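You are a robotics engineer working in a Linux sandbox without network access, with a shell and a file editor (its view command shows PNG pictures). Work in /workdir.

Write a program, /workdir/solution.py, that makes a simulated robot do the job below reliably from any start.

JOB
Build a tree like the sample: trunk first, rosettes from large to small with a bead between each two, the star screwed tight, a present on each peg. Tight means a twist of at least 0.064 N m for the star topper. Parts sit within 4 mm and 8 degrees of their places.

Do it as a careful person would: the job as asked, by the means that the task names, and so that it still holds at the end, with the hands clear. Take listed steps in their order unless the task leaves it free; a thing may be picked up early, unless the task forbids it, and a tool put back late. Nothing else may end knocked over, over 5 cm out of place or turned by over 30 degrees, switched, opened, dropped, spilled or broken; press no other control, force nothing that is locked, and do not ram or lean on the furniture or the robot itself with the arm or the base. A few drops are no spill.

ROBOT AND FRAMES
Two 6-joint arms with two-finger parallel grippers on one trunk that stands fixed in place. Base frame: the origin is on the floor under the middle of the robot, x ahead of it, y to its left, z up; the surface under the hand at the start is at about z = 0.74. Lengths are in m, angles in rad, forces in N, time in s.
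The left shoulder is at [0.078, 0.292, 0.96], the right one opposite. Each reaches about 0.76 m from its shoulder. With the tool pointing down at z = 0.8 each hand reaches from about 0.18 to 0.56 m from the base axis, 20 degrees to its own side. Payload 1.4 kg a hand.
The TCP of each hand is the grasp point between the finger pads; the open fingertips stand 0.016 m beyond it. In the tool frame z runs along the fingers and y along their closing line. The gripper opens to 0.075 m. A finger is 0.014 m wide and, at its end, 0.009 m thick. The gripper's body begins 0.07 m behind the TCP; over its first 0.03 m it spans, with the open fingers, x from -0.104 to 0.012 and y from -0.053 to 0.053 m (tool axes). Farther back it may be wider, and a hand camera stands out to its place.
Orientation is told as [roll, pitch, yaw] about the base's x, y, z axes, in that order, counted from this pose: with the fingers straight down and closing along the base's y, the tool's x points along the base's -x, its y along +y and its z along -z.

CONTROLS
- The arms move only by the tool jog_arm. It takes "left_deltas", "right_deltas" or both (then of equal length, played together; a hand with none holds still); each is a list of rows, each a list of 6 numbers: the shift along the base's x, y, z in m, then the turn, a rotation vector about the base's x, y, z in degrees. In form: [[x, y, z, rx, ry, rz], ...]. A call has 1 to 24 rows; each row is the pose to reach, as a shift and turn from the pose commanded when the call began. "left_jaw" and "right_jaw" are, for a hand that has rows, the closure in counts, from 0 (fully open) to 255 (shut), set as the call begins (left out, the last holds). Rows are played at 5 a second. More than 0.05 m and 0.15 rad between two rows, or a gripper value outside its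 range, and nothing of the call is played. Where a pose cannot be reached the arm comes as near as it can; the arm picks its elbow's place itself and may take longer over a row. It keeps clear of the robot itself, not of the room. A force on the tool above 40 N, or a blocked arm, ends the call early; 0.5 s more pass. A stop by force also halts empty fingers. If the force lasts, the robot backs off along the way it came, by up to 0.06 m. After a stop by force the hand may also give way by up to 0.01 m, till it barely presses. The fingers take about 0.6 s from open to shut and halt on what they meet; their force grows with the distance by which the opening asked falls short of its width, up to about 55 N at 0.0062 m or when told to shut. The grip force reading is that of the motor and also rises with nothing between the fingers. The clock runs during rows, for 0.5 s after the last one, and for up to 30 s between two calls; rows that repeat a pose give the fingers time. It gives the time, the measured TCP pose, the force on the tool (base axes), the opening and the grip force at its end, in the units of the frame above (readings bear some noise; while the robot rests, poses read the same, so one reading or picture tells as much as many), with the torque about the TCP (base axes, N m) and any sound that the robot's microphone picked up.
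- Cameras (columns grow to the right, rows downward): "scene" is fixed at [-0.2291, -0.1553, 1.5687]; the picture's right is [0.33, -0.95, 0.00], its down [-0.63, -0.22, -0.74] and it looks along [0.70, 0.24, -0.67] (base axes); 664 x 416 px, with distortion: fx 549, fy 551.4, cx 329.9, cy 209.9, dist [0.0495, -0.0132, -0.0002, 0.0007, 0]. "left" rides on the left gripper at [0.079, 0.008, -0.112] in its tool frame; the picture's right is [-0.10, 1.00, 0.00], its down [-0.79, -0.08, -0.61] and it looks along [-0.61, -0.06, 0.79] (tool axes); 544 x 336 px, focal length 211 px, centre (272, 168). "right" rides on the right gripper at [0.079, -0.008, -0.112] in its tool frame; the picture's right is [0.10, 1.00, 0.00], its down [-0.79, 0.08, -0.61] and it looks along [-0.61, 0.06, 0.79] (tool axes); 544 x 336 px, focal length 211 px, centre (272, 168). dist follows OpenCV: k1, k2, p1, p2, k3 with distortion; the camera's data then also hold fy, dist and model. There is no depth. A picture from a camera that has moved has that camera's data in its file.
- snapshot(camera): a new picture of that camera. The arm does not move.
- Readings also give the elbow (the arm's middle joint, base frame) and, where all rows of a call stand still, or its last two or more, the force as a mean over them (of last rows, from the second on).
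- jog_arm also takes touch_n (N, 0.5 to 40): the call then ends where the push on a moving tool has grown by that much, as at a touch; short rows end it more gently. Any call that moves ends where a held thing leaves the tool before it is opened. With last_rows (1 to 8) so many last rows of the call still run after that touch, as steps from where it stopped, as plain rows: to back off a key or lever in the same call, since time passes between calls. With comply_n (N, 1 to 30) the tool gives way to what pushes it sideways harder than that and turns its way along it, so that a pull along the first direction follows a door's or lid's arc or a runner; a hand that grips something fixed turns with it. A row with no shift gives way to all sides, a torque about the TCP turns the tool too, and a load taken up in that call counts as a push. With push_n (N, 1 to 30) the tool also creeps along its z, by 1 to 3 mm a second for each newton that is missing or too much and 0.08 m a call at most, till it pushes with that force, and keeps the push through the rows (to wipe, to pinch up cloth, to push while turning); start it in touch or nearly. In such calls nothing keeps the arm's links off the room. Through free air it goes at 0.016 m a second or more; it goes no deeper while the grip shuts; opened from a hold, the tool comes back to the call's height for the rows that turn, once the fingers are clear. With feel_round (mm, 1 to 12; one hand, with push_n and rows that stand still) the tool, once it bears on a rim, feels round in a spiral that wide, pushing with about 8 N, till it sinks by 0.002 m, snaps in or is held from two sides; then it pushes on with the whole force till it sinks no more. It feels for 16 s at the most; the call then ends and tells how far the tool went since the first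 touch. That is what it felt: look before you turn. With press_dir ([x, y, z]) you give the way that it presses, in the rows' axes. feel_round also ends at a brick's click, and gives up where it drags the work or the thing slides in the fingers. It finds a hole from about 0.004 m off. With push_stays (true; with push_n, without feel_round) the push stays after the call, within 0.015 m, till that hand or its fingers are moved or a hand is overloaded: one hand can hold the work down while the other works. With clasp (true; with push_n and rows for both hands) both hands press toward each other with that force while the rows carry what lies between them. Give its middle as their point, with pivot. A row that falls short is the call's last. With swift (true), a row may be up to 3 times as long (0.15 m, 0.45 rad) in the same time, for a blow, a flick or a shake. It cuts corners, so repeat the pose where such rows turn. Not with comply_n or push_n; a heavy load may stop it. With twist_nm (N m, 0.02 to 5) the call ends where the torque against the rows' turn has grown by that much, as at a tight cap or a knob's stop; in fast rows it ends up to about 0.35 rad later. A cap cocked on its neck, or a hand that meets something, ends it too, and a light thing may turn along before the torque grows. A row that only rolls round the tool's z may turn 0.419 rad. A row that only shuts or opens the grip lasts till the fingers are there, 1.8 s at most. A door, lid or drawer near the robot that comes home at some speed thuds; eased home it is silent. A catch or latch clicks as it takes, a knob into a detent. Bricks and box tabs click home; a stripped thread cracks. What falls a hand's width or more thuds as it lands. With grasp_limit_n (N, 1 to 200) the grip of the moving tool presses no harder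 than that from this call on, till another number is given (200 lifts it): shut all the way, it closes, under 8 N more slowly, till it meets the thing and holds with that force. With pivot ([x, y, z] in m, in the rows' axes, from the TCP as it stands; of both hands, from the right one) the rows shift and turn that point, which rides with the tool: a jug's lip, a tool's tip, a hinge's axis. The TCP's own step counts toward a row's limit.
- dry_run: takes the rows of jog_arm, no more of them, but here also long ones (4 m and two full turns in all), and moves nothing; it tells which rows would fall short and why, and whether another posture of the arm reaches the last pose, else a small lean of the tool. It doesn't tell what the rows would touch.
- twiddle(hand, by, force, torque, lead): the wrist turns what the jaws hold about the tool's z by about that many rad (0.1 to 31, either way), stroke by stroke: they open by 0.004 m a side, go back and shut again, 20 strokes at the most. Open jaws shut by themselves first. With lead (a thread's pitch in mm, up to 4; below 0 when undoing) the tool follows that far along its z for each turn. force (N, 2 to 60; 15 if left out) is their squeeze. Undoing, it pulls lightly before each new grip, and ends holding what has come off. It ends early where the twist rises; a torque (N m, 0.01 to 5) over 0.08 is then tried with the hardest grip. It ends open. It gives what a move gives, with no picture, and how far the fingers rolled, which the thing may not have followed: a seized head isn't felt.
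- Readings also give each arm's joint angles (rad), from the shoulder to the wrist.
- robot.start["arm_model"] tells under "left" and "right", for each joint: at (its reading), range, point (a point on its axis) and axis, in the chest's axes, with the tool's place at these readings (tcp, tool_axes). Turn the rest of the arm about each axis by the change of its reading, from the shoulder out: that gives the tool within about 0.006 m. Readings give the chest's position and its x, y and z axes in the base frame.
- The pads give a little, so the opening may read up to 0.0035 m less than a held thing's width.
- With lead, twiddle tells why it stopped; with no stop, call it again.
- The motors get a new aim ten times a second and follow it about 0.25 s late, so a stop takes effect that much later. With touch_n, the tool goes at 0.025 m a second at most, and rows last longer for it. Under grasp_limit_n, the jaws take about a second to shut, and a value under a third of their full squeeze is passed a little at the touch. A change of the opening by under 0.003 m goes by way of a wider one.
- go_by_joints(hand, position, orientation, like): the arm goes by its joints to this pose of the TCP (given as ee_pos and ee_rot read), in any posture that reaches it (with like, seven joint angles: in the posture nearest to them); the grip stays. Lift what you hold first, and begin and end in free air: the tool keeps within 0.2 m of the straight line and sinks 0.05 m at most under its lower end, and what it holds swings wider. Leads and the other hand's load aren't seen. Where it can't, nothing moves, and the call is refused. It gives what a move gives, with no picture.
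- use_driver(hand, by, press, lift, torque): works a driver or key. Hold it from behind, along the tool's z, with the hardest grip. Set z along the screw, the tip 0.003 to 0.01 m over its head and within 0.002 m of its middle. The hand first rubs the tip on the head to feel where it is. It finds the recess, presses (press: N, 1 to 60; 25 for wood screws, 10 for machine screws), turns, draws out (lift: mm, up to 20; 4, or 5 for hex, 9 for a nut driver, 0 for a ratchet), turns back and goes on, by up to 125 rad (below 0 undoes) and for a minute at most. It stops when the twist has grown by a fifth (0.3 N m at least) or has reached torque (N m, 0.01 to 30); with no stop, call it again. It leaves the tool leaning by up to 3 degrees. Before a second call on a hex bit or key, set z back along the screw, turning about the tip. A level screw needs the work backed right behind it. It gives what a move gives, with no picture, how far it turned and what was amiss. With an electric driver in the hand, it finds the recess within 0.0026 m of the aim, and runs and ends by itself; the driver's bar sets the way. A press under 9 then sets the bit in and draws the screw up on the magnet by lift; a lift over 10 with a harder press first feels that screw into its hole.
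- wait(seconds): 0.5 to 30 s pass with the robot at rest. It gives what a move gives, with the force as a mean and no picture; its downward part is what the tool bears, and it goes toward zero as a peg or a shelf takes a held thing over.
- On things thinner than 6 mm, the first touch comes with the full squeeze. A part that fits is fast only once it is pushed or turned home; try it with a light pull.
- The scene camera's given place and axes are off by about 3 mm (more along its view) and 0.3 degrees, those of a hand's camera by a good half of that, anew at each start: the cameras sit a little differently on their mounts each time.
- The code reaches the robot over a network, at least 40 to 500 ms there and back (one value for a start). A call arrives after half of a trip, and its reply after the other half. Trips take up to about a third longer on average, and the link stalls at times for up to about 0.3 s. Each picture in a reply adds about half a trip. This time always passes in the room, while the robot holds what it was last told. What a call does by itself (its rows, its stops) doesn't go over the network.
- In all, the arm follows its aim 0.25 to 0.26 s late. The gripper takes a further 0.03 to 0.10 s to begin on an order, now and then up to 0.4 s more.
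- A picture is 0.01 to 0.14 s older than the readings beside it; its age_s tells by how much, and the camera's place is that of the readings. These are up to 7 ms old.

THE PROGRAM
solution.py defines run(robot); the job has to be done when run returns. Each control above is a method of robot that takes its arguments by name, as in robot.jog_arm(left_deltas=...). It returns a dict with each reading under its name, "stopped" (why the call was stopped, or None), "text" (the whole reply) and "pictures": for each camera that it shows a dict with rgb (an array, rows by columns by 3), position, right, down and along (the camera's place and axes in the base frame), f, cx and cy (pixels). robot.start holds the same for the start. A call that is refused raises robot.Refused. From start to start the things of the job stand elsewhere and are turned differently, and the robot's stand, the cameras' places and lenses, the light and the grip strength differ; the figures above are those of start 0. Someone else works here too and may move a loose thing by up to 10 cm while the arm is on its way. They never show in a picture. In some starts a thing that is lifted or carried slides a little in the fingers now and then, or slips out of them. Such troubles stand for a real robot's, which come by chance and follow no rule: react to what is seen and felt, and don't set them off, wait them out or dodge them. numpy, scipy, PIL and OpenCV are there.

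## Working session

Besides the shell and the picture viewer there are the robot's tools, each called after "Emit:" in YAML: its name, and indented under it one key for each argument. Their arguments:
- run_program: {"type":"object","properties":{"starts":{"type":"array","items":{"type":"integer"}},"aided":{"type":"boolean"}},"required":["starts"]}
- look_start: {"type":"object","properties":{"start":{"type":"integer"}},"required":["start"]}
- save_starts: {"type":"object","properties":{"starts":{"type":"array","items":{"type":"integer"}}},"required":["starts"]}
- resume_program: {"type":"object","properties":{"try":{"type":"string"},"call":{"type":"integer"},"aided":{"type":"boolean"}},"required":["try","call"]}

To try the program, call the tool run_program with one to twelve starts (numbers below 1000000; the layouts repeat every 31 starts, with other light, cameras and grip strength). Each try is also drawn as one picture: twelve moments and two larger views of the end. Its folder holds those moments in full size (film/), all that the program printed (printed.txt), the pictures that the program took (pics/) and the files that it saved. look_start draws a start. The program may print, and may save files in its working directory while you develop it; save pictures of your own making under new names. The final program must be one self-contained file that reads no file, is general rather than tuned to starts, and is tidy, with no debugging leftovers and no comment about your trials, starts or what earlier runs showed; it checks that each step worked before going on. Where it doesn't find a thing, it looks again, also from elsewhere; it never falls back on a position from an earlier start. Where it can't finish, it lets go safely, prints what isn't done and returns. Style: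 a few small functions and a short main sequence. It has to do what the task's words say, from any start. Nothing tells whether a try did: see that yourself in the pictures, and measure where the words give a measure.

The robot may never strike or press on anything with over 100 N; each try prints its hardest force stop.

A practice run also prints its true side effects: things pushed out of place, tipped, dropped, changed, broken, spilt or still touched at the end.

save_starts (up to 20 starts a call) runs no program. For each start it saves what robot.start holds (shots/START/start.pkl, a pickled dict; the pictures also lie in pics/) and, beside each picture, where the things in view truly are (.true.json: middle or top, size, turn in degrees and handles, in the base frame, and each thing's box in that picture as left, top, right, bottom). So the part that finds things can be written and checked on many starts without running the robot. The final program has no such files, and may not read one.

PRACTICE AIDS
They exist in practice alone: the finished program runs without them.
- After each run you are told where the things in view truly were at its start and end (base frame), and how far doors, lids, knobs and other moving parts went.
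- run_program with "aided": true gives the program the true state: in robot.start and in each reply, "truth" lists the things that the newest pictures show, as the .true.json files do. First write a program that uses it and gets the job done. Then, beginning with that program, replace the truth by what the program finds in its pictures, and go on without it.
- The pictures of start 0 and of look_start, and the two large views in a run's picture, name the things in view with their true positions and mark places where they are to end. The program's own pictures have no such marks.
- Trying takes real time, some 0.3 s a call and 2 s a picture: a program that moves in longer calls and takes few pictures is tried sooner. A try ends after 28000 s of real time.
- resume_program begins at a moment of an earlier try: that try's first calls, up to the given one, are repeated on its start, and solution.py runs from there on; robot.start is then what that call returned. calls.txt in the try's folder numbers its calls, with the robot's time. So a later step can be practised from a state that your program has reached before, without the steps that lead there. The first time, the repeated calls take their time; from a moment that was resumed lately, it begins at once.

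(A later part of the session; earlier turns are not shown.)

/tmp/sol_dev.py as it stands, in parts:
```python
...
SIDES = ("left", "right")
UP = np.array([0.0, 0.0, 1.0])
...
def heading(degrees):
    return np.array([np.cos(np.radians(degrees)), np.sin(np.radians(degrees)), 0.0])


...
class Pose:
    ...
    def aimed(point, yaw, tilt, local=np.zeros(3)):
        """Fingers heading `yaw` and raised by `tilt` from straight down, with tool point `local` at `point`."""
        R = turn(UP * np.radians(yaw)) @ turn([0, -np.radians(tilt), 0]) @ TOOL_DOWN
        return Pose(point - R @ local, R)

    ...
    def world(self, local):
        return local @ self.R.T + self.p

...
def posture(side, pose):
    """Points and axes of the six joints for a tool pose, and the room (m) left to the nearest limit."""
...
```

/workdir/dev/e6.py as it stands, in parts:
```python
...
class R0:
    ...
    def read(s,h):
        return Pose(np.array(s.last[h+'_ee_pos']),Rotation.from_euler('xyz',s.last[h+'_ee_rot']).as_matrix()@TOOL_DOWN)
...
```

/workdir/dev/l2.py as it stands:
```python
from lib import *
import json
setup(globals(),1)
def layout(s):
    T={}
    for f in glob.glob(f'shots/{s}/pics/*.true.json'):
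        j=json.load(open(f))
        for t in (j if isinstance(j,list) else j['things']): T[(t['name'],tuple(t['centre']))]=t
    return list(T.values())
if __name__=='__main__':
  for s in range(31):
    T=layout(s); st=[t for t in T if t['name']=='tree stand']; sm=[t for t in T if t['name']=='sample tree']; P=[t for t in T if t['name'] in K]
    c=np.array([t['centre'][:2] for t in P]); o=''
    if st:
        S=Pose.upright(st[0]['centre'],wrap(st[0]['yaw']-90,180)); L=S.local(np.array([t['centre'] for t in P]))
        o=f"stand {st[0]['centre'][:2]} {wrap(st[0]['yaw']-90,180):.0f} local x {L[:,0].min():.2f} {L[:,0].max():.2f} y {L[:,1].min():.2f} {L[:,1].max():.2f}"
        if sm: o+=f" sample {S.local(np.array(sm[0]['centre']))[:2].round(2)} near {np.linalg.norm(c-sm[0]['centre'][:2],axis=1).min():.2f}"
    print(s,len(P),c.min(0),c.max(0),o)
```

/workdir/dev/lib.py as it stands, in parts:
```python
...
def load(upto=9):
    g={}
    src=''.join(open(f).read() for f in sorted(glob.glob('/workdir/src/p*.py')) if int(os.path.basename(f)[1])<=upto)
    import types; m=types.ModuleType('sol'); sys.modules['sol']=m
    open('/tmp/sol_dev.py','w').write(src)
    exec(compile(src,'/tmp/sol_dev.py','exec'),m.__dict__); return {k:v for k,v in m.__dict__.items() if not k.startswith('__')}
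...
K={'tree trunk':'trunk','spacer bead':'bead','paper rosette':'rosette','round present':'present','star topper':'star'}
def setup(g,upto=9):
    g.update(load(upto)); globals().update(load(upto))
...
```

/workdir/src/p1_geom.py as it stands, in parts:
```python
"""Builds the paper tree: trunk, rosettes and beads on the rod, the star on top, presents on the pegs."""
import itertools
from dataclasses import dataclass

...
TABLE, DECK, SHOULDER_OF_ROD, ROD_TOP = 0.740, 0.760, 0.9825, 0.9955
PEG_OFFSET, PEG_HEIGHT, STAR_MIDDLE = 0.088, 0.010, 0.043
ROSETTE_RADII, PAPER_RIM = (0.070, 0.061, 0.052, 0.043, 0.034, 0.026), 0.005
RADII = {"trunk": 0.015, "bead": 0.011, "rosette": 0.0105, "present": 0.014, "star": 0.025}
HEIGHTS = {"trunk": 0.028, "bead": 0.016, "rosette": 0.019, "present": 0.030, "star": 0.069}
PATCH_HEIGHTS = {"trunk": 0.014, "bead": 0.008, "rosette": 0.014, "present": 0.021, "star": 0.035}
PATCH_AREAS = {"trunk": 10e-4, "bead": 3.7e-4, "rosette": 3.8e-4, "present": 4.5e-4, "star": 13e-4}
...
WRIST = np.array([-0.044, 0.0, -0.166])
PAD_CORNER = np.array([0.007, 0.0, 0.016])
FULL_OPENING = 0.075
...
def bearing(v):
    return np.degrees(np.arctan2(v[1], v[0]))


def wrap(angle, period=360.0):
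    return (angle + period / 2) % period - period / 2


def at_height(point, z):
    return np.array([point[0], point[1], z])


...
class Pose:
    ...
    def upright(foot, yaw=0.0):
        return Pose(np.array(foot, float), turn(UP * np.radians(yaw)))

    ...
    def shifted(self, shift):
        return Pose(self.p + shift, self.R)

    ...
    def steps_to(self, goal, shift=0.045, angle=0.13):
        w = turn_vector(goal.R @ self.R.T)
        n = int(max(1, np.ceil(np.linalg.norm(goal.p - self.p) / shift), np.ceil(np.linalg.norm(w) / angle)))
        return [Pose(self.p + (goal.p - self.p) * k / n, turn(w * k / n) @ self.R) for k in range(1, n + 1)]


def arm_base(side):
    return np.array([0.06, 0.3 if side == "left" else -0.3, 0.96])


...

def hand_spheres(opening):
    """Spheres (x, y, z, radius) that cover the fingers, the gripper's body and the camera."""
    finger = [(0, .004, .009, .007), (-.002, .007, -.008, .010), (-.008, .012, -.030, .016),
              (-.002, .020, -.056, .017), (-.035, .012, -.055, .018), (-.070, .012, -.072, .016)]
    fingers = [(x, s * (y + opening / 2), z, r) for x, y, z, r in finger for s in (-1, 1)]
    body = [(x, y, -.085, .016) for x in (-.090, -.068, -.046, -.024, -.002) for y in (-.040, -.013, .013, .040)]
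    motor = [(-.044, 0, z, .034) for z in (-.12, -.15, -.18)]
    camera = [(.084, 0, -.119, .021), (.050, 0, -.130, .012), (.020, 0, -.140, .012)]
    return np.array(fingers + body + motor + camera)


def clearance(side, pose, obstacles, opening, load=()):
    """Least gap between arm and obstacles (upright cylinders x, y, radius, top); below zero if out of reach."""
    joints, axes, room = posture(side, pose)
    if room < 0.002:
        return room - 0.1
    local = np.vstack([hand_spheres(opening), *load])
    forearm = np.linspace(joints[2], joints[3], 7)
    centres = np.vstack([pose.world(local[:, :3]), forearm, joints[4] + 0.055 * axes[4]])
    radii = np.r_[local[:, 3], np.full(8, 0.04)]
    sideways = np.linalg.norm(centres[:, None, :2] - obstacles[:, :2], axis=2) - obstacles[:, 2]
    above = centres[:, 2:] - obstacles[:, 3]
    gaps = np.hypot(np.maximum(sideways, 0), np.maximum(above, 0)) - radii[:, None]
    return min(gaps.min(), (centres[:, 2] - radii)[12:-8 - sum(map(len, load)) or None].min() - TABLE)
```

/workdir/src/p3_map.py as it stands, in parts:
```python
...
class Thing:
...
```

```bash
cd /workdir; cat > dev/a8.py <<'E'
from lib import *
setup(globals(),1)
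import re
for s in (1,2):
    probes,log=pickle.load(open(f'runs/008_start{s}/log.pkl','rb'))
    if s==1:
        print(probes[0][4]); print(probes[24][4])
    for h in SIDES:
        print(s,h)
        for tag in ('runup','down','dither0','dither1','small'):
            E=[]
            for t,d,_ in log:
                if t==tag:
                    cp,cR,p,R,q,F=d[h]; y=Pose(cp,cR).yaw; E.append((p-cp)@np.array([heading(y),heading(y+90),UP]).T*1e3)
            E=np.array(E); print('  ',tag,E.mean(0).round(1),E.std(0).round(2))
            if tag=='down' : print('     ',E[:5].round(1).tolist())
E
python dev/a8.py
```

```text
{'stopped': None, 'text': "left hand would fall short: row 18, 19, 20, 21, 22, 23 (row 18: the arm would meet the robot's body; short by 0.006 m and 0.0 rad; no clear posture reaches the last pose from here)", 'left hand would fall short': "row 18, 19, 20, 21, 22, 23 (row 18: the arm would meet the robot's body; short by 0.006 m and 0.0 rad; no clear posture reaches the last pose from here)"}
{'stopped': None, 'text': "left hand would fall short: row 20, 21, 22, 23 (row 20: the arm would meet the robot's body; short by 0.01 m and 0.0 rad; no clear posture reaches the last pose from here)", 'left hand would fall short': "row 20, 21, 22, 23 (row 20: the arm would meet the robot's body; short by 0.01 m and 0.0 rad; no clear posture reaches the last pose from here)"}
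1 left
   runup [0.3 0.6 1. ] [0.68 0.5  1.44]
   down [0.2 0.5 0.1] [0.49 0.34 1.07]
      [[0.4, 0.6, -1.6], [0.9, 1.0, -1.1], [0.8, 0.8, -1.2], [0.5, 0.9, -1.1], [0.5, 0.6, 0.1]]
   dither0 [ 0.3  0.8 -0.1] [0.35 0.36 0.46]
   dither1 [-0.  -0.1 -1.3] [0.21 0.43 0.78]
   small [ 0.2  0.3 -0.3] [0.79 0.73 2.15]
1 right
   runup [0.  0.6 1.6] [0.55 0.73 1.23]
   down [-0.3  0.5  2. ] [0.4  0.31 1.15]
      [[-0.9, 0.4, -1.4], [0.1, 0.7, 1.3], [0.2, 0.4, 2.2], [0.3, 0.8, 1.8], [0.3, 0.4, 2.2]]
   dither0 [-0.2 -0.  -0.2] [0.23 0.23 0.42]
   dither1 [-0.5  0.1 -1.6] [0.24 0.31 0.8 ]
   small [ 0.2  0.1 -0. ] [1.05 0.75 1.42]
2 left
   runup [-0.2  0.8  1.2] [0.42 0.54 1.93]
   down [-0.3  0.8  1.2] [0.47 0.39 1.58]
      [[0.2, 0.1, -0.9], [0.1, 0.7, -0.5], [-0.0, 1.2, -0.2], [0.0, 0.5, -0.5], [-0.4, 0.4, -0.1]]
   dither0 [-0.2  0.4 -0.5] [0.7  0.27 0.54]
   dither1 [-0.4 -0.1 -1.6] [0.15 0.16 0.36]
   small [-0.2  0.2 -0.2] [0.9  0.75 1.76]
2 right
   runup [0.  0.6 1.2] [0.34 0.62 1.61]
   down [-0.1  0.5  1.5] [0.35 0.39 0.65]
      [[-0.4, 0.4, 0.8], [-0.2, 0.4, 1.2], [-0.4, 0.6, 1.9], [0.1, 1.4, 3.1], [0.4, 0.2, 2.3]]
   dither0 [-0.   0.2 -0.3] [0.2  0.63 0.82]
   dither1 [-0.2  0.1 -0.8] [0.2  0.71 1.03]
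   small [ 0.   0.  -0.1] [0.84 0.6  1.73]
```

```bash
cd /workdir
cat > dev/a9.py <<'E'
from lib import *
setup(globals(),1)
import re
probes,log=pickle.load(open(f'runs/008_start1/log.pkl','rb'))
xs=np.arange(.40,.17,-.01)
for z,y,tilt,b,r in probes:
    m=re.search(r'\(row (\d+): ([^;]*);',r['text'])
    if not m: print(z,y,tilt,'ok'); continue
    x=xs[int(m.group(1))-1]; P=Pose.aimed(np.array([x,y,z]),b,tilt)
    cam=P.world(np.array([.084,0,-.119])); J,A,room=posture('left',P)
    print(z,y,tilt,'x %.2f'%x,m.group(2)[:28],'cam',cam.round(3),'wrist',J[4].round(2),'room %.3f'%room)
E
python dev/a9.py | awk '{printf "%s\n",$0}' | cut -c1-150 | head -70; python - <<'E'
import cv2,glob
f=sorted(glob.glob('/workdir/runs/008_start1/film/*'));print(f[:3],len(f),cv2.imread(f[0]).shape)
E
```

```text
0.76 -0.15 35 x 0.23 the arm would meet the robot cam [ 0.165 -0.029  0.809] wrist [ 0.2  -0.1   0.92] room 0.155
0.76 -0.15 50 x 0.24 the arm would meet the robot cam [ 0.172 -0.022  0.772] wrist [ 0.19 -0.06  0.9 ] room 0.151
0.76 0 35 x 0.25 the arm would meet the robot cam [0.164 0.107 0.809] wrist [0.21 0.05 0.92] room 0.135
0.76 0 50 x 0.25 the arm would meet the robot cam [0.159 0.113 0.772] wrist [0.19 0.08 0.9 ] room 0.081
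0.76 0.15 35 x 0.29 the arm would meet the robot cam [0.174 0.223 0.809] wrist [0.24 0.18 0.92] room 0.055
0.76 0.15 50 x 0.27 the arm would meet the robot cam [0.147 0.227 0.772] wrist [0.19 0.2  0.9 ] room -0.016
0.76 0.3 35 x 0.31 the arm would meet the robot cam [0.173 0.3   0.809] wrist [0.25 0.3  0.92] room 0.030
0.76 0.3 50 x 0.31 joint 3 at its end (1 is at  cam [0.165 0.3   0.772] wrist [0.21 0.3  0.9 ] room -0.025
0.76 0.45 35 x 0.30 the arm would meet the robot cam [0.184 0.377 0.809] wrist [0.25 0.42 0.92] room 0.063
0.76 0.45 50 x 0.28 the arm would meet the robot cam [0.157 0.373 0.772] wrist [0.2 0.4 0.9] room -0.008
0.8 -0.15 35 x 0.23 the arm would meet the robot cam [ 0.165 -0.029  0.849] wrist [ 0.2  -0.1   0.96] room 0.151
0.8 -0.15 50 x 0.23 the arm would meet the robot cam [ 0.162 -0.022  0.812] wrist [ 0.18 -0.06  0.94] room 0.170
0.8 0 35 x 0.25 the arm would meet the robot cam [0.164 0.107 0.849] wrist [0.21 0.05 0.96] room 0.142
0.8 0 50 x 0.26 the arm would meet the robot cam [0.169 0.113 0.812] wrist [0.2  0.08 0.94] room 0.088
0.8 0.15 35 x 0.29 the arm would meet the robot cam [0.174 0.223 0.849] wrist [0.24 0.18 0.96] room 0.065
0.8 0.15 50 x 0.29 the arm would meet the robot cam [0.167 0.227 0.812] wrist [0.21 0.2  0.94] room 0.003
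0.8 0.3 35 x 0.31 the arm would meet the robot cam [0.173 0.3   0.849] wrist [0.25 0.3  0.96] room 0.042
0.8 0.3 50 x 0.32 the arm would meet the robot cam [0.175 0.3   0.812] wrist [0.22 0.3  0.94] room -0.011
0.8 0.45 35 x 0.30 the arm would meet the robot cam [0.184 0.377 0.849] wrist [0.25 0.42 0.96] room 0.073
0.8 0.45 50 x 0.30 the arm would meet the robot cam [0.177 0.373 0.812] wrist [0.22 0.4  0.94] room 0.011
0.85 -0.15 35 x 0.20 the arm would meet the robot cam [ 0.135 -0.029  0.899] wrist [ 0.17 -0.1   1.01] room 0.147
0.85 -0.15 50 x 0.23 the arm would meet the robot cam [ 0.162 -0.022  0.862] wrist [ 0.18 -0.06  0.99] room 0.197
0.85 0 35 x 0.20 the arm would meet the robot cam [0.114 0.107 0.899] wrist [0.16 0.05 1.01] room 0.141
0.85 0 50 x 0.26 the arm would meet the robot cam [0.169 0.113 0.862] wrist [0.2  0.08 0.99] room 0.101
0.85 0.15 35 x 0.21 the arm would meet the robot cam [0.094 0.223 0.899] wrist [0.16 0.18 1.01] room 0.047
0.85 0.15 50 x 0.29 the arm would meet the robot cam [0.167 0.227 0.862] wrist [0.21 0.2  0.99] room 0.026
0.85 0.3 35 x 0.25 the arm would meet the robot cam [0.113 0.3   0.899] wrist [0.19 0.3  1.01] room 0.031
0.85 0.3 50 x 0.32 the arm would meet the robot cam [0.175 0.3   0.862] wrist [0.22 0.3  0.99] room 0.015
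0.85 0.45 35 x 0.21 the arm would meet the robot cam [0.094 0.377 0.899] wrist [0.16 0.42 1.01] room 0.047
0.85 0.45 50 x 0.30 the arm would meet the robot cam [0.177 0.373 0.862] wrist [0.22 0.4  0.99] room 0.033
0.9 -0.15 35 ok
0.9 -0.15 50 ok
0.9 0 35 ok
0.9 0 50 ok
0.9 0.15 35 x 0.22 the arm would meet the robot cam [0.104 0.223 0.949] wrist [0.17 0.18 1.06] room 0.082
0.9 0.15 50 x 0.21 the arm would meet the robot cam [0.087 0.227 0.912] wrist [0.13 0.2  1.04] room 0.037
0.9 0.3 35 x 0.27 the arm would meet the robot cam [0.133 0.3   0.949] wrist [0.21 0.3  1.06] room 0.071
0.9 0.3 50 x 0.27 the arm would meet the robot cam [0.125 0.3   0.912] wrist [0.17 0.3  1.04] room 0.031
0.9 0.45 35 ok
0.9 0.45 50 x 0.20 the arm would meet the robot cam [0.077 0.373 0.912] wrist [0.12 0.4  1.04] room 0.033
0.95 -0.15 35 ok
0.95 -0.15 50 ok
0.95 0 35 ok
0.95 0 50 ok
0.95 0.15 35 ok
0.95 0.15 50 x 0.23 the arm would meet the robot cam [0.107 0.227 0.962] wrist [0.15 0.2  1.09] room 0.050
0.95 0.3 35 x 0.26 the arm would meet the robot cam [0.123 0.3   0.999] wrist [0.2  0.3  1.11] room 0.061
0.95 0.3 50 x 0.28 the arm would meet the robot cam [0.135 0.3   0.962] wrist [0.18 0.3  1.09] room 0.041
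0.95 0.45 35 ok
0.95 0.45 50 x 0.21 the arm would meet the robot cam [0.087 0.373 0.962] wrist [0.13 0.4  1.09] room 0.038
1.0 -0.15 35 ok
1.0 -0.15 50 ok
1.0 0 35 ok
1.0 0 50 ok
1.0 0.15 35 ok
1.0 0.15 50 ok
1.0 0.3 35 ok
1.0 0.3 50 x 0.25 the arm would meet the robot cam [0.105 0.3   1.012] wrist [0.15 0.3  1.14] room 0.011
1.0 0.45 35 ok
1.0 0.45 50 ok
['/workdir/runs/008_start1/film/00_0s.png', '/workdir/runs/008_start1/film/01_12s.png', '/workdir/runs/008_start1/film/02_18s.png'] 12 (400, 640, 3)
```

```bash
cd /workdir
python - <<'E'
g=open('/workdir/src/p1_geom.py').read()
a=g.index('def hand_spheres')
g=g[:a]+'''def hand_spheres(opening):
    """Spheres (x, y, z, radius) in the tool's axes: first twelve for the fingers, then body and camera."""
    finger = [(-.001, .002, .011, .005), (-.004, .005, -.004, .009), (-.008, .012, -.030, .016),
              (-.002, .020, -.056, .017), (-.035, .012, -.055, .018), (-.070, .012, -.072, .016)]
    fingers = [(x, s * (y + opening / 2), z, r) for x, y, z, r in finger for s in (-1, 1)]
    body = [(x, y, -.084, .017) for x in (-.092, -.069, -.046, -.023, -.001) for y in (-.041, -.014, .014, .041)]
    motor = [(-.044, 0, z, .034) for z in (-.12, -.15, -.18)]
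    camera = [(.084, 0, -.119, .021), (.050, 0, -.130, .012), (.020, 0, -.140, .012)]
    return np.array(fingers + body + motor + camera)


def arm_spheres(joints, axes, pose, opening):
    local = hand_spheres(opening)
    links = np.vstack([np.linspace(joints[2], joints[3], 7), joints[4] + 0.055 * axes[4]])
    return np.vstack([np.c_[pose.world(local[:, :3]), local[:, 3]], np.c_[links, np.full(len(links), 0.04)]])


def gaps_to_columns(spheres, columns):
    """For each sphere, the gap to the nearest upright cylinder (x, y, radius, top)."""
    sideways = np.linalg.norm(spheres[:, None, :2] - columns[:, :2], axis=2) - columns[:, 2]
    above = spheres[:, 2:3] - columns[:, 3]
    return np.hypot(np.maximum(sideways, 0), np.maximum(above, 0)).min(1) - spheres[:, 3]


@dataclass
class Space:
    """What one arm has to keep clear of, and what its hand is like meanwhile."""
    side: str
    columns: np.ndarray
    opening: float
    load: np.ndarray = None
    other_arm: np.ndarray = None

    def gap(self, pose):
        """The least gap round the arm at a pose; far below zero where it can't get there."""
        joints, axes, room = posture(self.side, pose)
        if room < 0.003:
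            return room - 0.1
        spheres = arm_spheres(joints, axes, pose, self.opening)
        least = (spheres[12:, 2] - spheres[12:, 3]).min() - TABLE
        if self.load is not None:
            spheres = np.vstack([spheres, np.c_[pose.world(self.load[:, :3]), self.load[:, 3]]])
        if self.other_arm is not None:
            apart = np.linalg.norm(spheres[:, None, :3] - self.other_arm[:, :3], axis=2)
            least = min(least, (apart - spheres[:, 3:] - self.other_arm[:, 3]).min())
        return min(least, gaps_to_columns(spheres, self.columns).min())

    def route(self, start, goal):
        """The shortest way by at most two via poses that widens its margin as it leaves its ends."""
        base, sign = arm_base(self.side), 1 if self.side == "left" else -1
        vias = [end.shifted(UP * up - heading(end.yaw) * back) for end in (start, goal)
                for up, back in ((.05, 0), (.12, 0), (.02, .06), (.07, .06), (.03, .12), (.14, .10))]
        vias += [Pose.aimed(at_height(base + radius * heading(sign * yaw), z), sign * yaw, np.clip(goal.tilt, 25, 50))
                 for yaw in range(-60, 31, 15) for radius in (.31, .38, .46) for z in (.88, .97, 1.07)]
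        nodes = [start, goal, *vias]
        ends = [(end.p, max(self.gap(end), 0)) for end in (start, goal)]
        lengths = np.array([[np.linalg.norm(a.p - b.p) + 0.15 * np.linalg.norm(a.R - b.R) for b in nodes] for a in nodes])

        @functools.cache
        def slack(a, b):
            least = 1.0
            for pose in nodes[a].steps_to(nodes[b], 0.02, 0.1)[:-1 if b == 1 else None]:
                wanted = min(0.035, *(gap + 0.2 * np.linalg.norm(pose.p - p) for p, gap in ends))
                least = min(least, (self.gap(pose) + 0.002) / (wanted + 0.002))
                if least < 0.3:
                    break
            return least

        inner = [k for k in range(2, len(nodes)) if self.gap(nodes[k]) > 0.01]
        ways = [(0, *via, 1) for count in range(3) for via in itertools.permutations(inner, count)]
        ways.sort(key=lambda way: lengths[way[:-1], way[1:]].sum() + 0.05 * len(way))
        for enough, way in itertools.product((0.85, 0.55, 0.3), ways):
            if all(slack(*leg) >= enough for leg in (way[:2], way[-2:], way[1:3]) if len(leg) == 2):
                return [nodes[k] for k in way[1:]]
        return None
'''
g=g.replace("import itertools\n","import functools\nimport itertools\n").replace("PAD_CORNER = np.array([0.007, 0.0, 0.016])","PAD_CORNER = np.array([0.0042, 0.0, 0.016])")
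g=g.replace("PATCH_HEIGHTS =",'GRIP_HEIGHTS = {"trunk": 0.009, "bead": 0.003, "rosette": 0.012, "present": 0.009, "star": 0.035}\nPATCH_HEIGHTS =')
open('/workdir/src/p1_geom.py','w').write(g)
E
cat > dev/p1.py <<'E'
from lib import *
from l2 import layout
setup(globals(),3)
def columns(stand,loose,placed):
    C=[(-99.84,0,100,.875),(.06,.3,.07,1.04),(.06,-.3,.07,1.04),(*stand.p[:2],.004,ROD_TOP)]
    C+=[(*stand.world(np.array([x,y,0]))[:2],r,DECK) for x,y,r in [(-.048,0,.061),(0,0,.061),(.048,0,.061)]+[(x,y,.025) for x in(-.083,.083) for y in(-.035,.035)]]
    for t in loose+placed:
        if t.kind=='rosette': C+=[(*t.pose.p[:2],t.radius,t.pose.p[2]+.010),(*t.pose.p[:2],.0105,t.pose.p[2]+.019)]
        else: C.append((*t.pose.p[:2],t.radius,t.pose.p[2]+t.height))
    return np.array(C)
def best(side,foot,kind,cols,rod=None,yaws=None,op=None):
    sp=Space(side,cols,op or 2*RADII[kind]+.022); b=bearing(foot-arm_base(side)); out=[]
    for tilt in (25,30,35,40,44,47,50,53,56,60):
        if rod is not None and posture(side,Pose.aimed(rod+UP*(GRIP_HEIGHTS[kind]+.012),bearing(rod-arm_base(side)),tilt,PAD_CORNER))[2]<.005: continue
        for dy in (range(-90,91,10) if yaws is None else [wrap(y-b) for y in yaws]):
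            P=Pose.aimed(foot+UP*GRIP_HEIGHTS[kind],b+dy,tilt,PAD_CORNER)
            g=min(sp.gap(P),sp.gap(P.shifted(UP*.03-.02*heading(b+dy))))
            out.append((min(g,.012)-abs(dy)*2e-5-abs(tilt-46)*1e-4,g,side[0],round(dy),tilt))
    return max(out) if out else (-1,-1,side[0],0,0)
def fmt(o): return '%s%+d/%d:%.0f'%(o[2],o[3],o[4],o[1]*1e3)
for s in range(31):
    T=layout(s); st=[t for t in T if t['name']=='tree stand'][0]; stand=Pose.upright(at_height(st['centre'],ROD_TOP),st['yaw'])
    L=[Thing(K[t['name']],Pose.upright(at_height(t['centre'],TABLE),t['yaw']),t['size'][0]/2) for t in T if t['name'] in K]
    z=DECK; tree=[]
    for k,r in [('trunk',.015)]+[x for r in ROSETTE_RADII for x in(('rosette',r),('bead',.011))][:-1]+[('star',.025)]:
        tree.append(Thing(k,Pose.upright(at_height(stand.p,z)),r)); z+=HEIGHTS[k]
    o=[]
    for t in L:
        rest=[x for x in L if x is not t]
        if t.kind=='star':
            y=bearing(t.pose.R[:,0]); cols=columns(stand,[x for x in rest if x.kind=='present'],tree[:-1])
            a=max(best(h,t.pose.p,'star',cols,stand.p,[y+d+e for d in(0,180) for e in(-15,0,15)],.05) for h in SIDES); b=max(best(h,t.pose.p,'star',cols,stand.p,[y+d+e for d in(90,270) for e in(-5,0,5)],.075) for h in SIDES)
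            o.append('star flat '+fmt(a)+(' tips '+fmt(b) if a[1]<.008 else ''))
        elif t.kind=='present':
            a=max(best(h,t.pose.p,t.kind,columns(stand,[x for x in rest if x.kind=='present'],tree)) for h in SIDES)
            b=max(best(h,t.pose.p,t.kind,columns(stand,rest,tree[:1])) for h in SIDES)
            o.append('pres '+fmt(a)+(' early '+fmt(b) if a[1]<.008 else ''))
        else:
            a=max(best(h,t.pose.p,t.kind,columns(stand,rest,tree[:1]),stand.p) for h in SIDES)
            if a[1]<.004 or abs(a[3])>30 or a[4]<40: o.append(t.kind+' '+fmt(a))
    for sg in(-1,1):
        f=at_height(stand.world(np.array([sg*PEG_OFFSET,0,0])),DECK)
        o.append('peg '+' '.join(fmt(best(h,f,'present',columns(stand,[],tree),op=.036)) for h in SIDES if (h=='left')==(f[1]>stand.p[1])))
    sw=max((min(posture(h,Pose.aimed(at_height(stand.p,1.035),bearing(stand.p-arm_base(h))+d,tilt))[2] for d in(-45,0,45)),h[0],tilt) for h in SIDES for tilt in(70,80,90))
    print(s,' | '.join(o),'| stroke %.3f %s %d'%sw)
E
time python dev/p1.py
```

```text
0 pres l-40/47:19 | pres r+30/50:11 | star flat r-42/47:48 | peg l-60/47:11 | peg r+50/47:11 | stroke 0.089 l 70
1 pres l-20/60:-14 early r+20/44:4 | pres r+50/56:-7 early r+30/47:15 | star flat r+2/47:43 | peg l-60/47:11 | peg r+60/47:11 | stroke 0.091 r 70
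2 pres r+0/47:13 | star flat l+15/47:48 | peg r+60/47:11 | peg l-60/47:11 | stroke 0.080 l 80
3 rosette l-40/44:13 | pres l-30/47:13 | pres r+30/35:9 | star flat l+13/47:48 | peg l-60/47:11 | peg r+50/47:11 | stroke 0.091 l 70
4 pres l-50/53:6 early l-10/44:14 | pres r+0/47:19 | star flat r+70/47:48 | peg l-40/47:11 | peg r+70/47:11 | stroke 0.087 r 70
5 pres l+0/53:-17 early l-20/56:-3 | pres r+0/60:-99 early r+0/60:-99 | star flat r+45/56:23 | peg l-60/47:11 | peg r+60/47:11 | stroke 0.075 l 90
6 rosette l+0/56:0 | rosette l+0/56:0 | pres l+0/47:22 | pres r+30/47:-17 early r+30/44:9 | star flat r-33/47:48 | peg l-50/47:11 | peg r+70/47:11 | stroke 0.091 r 70
7 pres l-70/50:7 early l-20/47:12 | pres l-20/47:15 | star flat l+27/47:33 | peg l-60/47:11 | peg r+50/47:11 | stroke 0.087 l 70
8 pres l-20/50:9 | pres r+60/50:8 early r+0/40:15 | star flat r-9/47:48 | peg l-50/47:11 | peg r+70/47:11 | stroke 0.090 r 70
9 pres l+0/47:22 | pres l-40/47:5 early l-10/44:15 | star flat r-7/47:48 | peg l-60/47:11 | peg r+60/47:11 | stroke 0.081 r 80
10 pres l-20/47:21 | pres r+0/47:20 | star flat r+69/47:40 | peg l-40/47:11 | peg r+60/47:11 | stroke 0.091 l 70
11 pres r+40/47:16 | pres l-30/47:6 early l+0/44:12 | star flat r+61/47:48 | peg l-40/47:11 | peg r+70/47:11 | stroke 0.088 r 70
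12 pres l+0/47:15 | pres r+20/47:16 | star flat r+35/44:5 tips r-65/47:48 | peg l-60/47:11 | peg r+50/47:11 | stroke 0.087 l 70
13 bead r+60/47:15 | rosette r+60/47:14 | pres l-10/53:3 early l+0/53:6 | pres r+60/56:-6 early r+30/47:14 | star flat r+32/47:48 | peg l-50/47:11 | peg r+70/47:11 | stroke 0.091 r 70
14 rosette r-80/44:17 | pres l-10/47:16 | pres r+20/50:10 | star flat r+41/47:48 | peg l-60/47:11 | peg r+60/47:11 | stroke 0.082 r 70
15 pres l+0/47:22 | pres r+0/44:18 | star flat r+52/47:42 | peg l-40/47:11 | peg r+70/47:11 | stroke 0.089 l 70
16 rosette r-40/47:17 | pres l-50/47:12 | pres r+40/47:14 | star flat r+60/47:14 | peg l-50/47:11 | peg r+60/47:11 | stroke 0.090 r 70
17 bead r+30/30:14 | pres l-30/50:14 | pres r+10/47:14 | star flat r-17/44:14 | peg l-50/47:11 | peg r+60/47:11 | stroke 0.088 r 70
18 pres r+30/53:-14 early r+10/47:2 | pres r+50/53:1 early r+20/44:15 | star flat r-73/60:-176 tips r+2/47:48 | peg l-60/47:11 | peg r+60/47:11 | stroke 0.085 r 70
19 trunk r-40/44:13 | pres r+20/47:-17 early r+20/40:13 | pres r+50/47:18 | star flat r+0/47:44 | peg r+50/47:11 | peg l-60/47:11 | stroke 0.092 r 70
20 pres l-50/47:15 | pres r+50/50:14 | star flat r+20/47:26 | peg l-50/47:11 | peg r+60/47:11 | stroke 0.089 l 70
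21 pres l-30/53:4 early l-10/47:20 | pres r+50/56:-10 early r+30/44:16 | star flat r-49/47:48 | peg l-50/47:11 | peg r+70/47:11 | stroke 0.092 r 70
22 pres l-30/47:20 | pres r+60/53:4 early r+20/44:13 | star flat r+53/47:48 | peg l-50/47:11 | peg r+60/47:11 | stroke 0.091 r 70
23 rosette r-40/44:17 | pres l-30/50:11 | pres r+60/56:-3 early r+10/40:16 | star flat r+49/47:28 | peg l-50/47:11 | peg r+70/47:11 | stroke 0.090 r 70
24 pres r+50/50:-11 early r+10/44:7 | pres r+20/44:12 | star flat r-34/47:48 | peg l-40/47:11 | peg r+80/47:11 | stroke 0.090 r 70
25 pres l-10/47:17 | pres r+30/50:-2 early r+30/50:14 | star flat l-3/50:40 | peg l-40/47:11 | peg r+80/47:11 | stroke 0.087 r 70
26 pres l-10/47:13 | pres r+0/44:13 | star flat r-11/25:9 | peg l-50/47:11 | peg r+60/47:11 | stroke 0.091 l 70
27 pres l+0/47:17 | pres l-30/47:14 | star flat l-12/47:32 | peg l-50/47:11 | peg r+70/47:11 | stroke 0.086 r 70
28 rosette r+0/30:9 | pres r+40/47:14 | pres r+60/35:2 early r+0/40:14 | star flat l-4/50:40 | peg l-50/47:11 | peg r+70/47:11 | stroke 0.090 r 70
29 bead r+40/47:14 | pres r+30/47:-1 early r+20/44:4 | pres l-30/56:-5 early l-10/47:11 | star flat r+50/47:48 | peg l-50/47:11 | peg r+70/47:11 | stroke 0.090 r 70
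30 rosette r+50/47:20 | pres l-10/47:14 | pres r+30/50:-1 early r+20/44:16 | star flat l+3/47:48 | peg r+50/47:11 | peg l-60/47:11 | stroke 0.092 l 70
real	3m10.506s
user	3m1.975s
sys	0m0.531s
```

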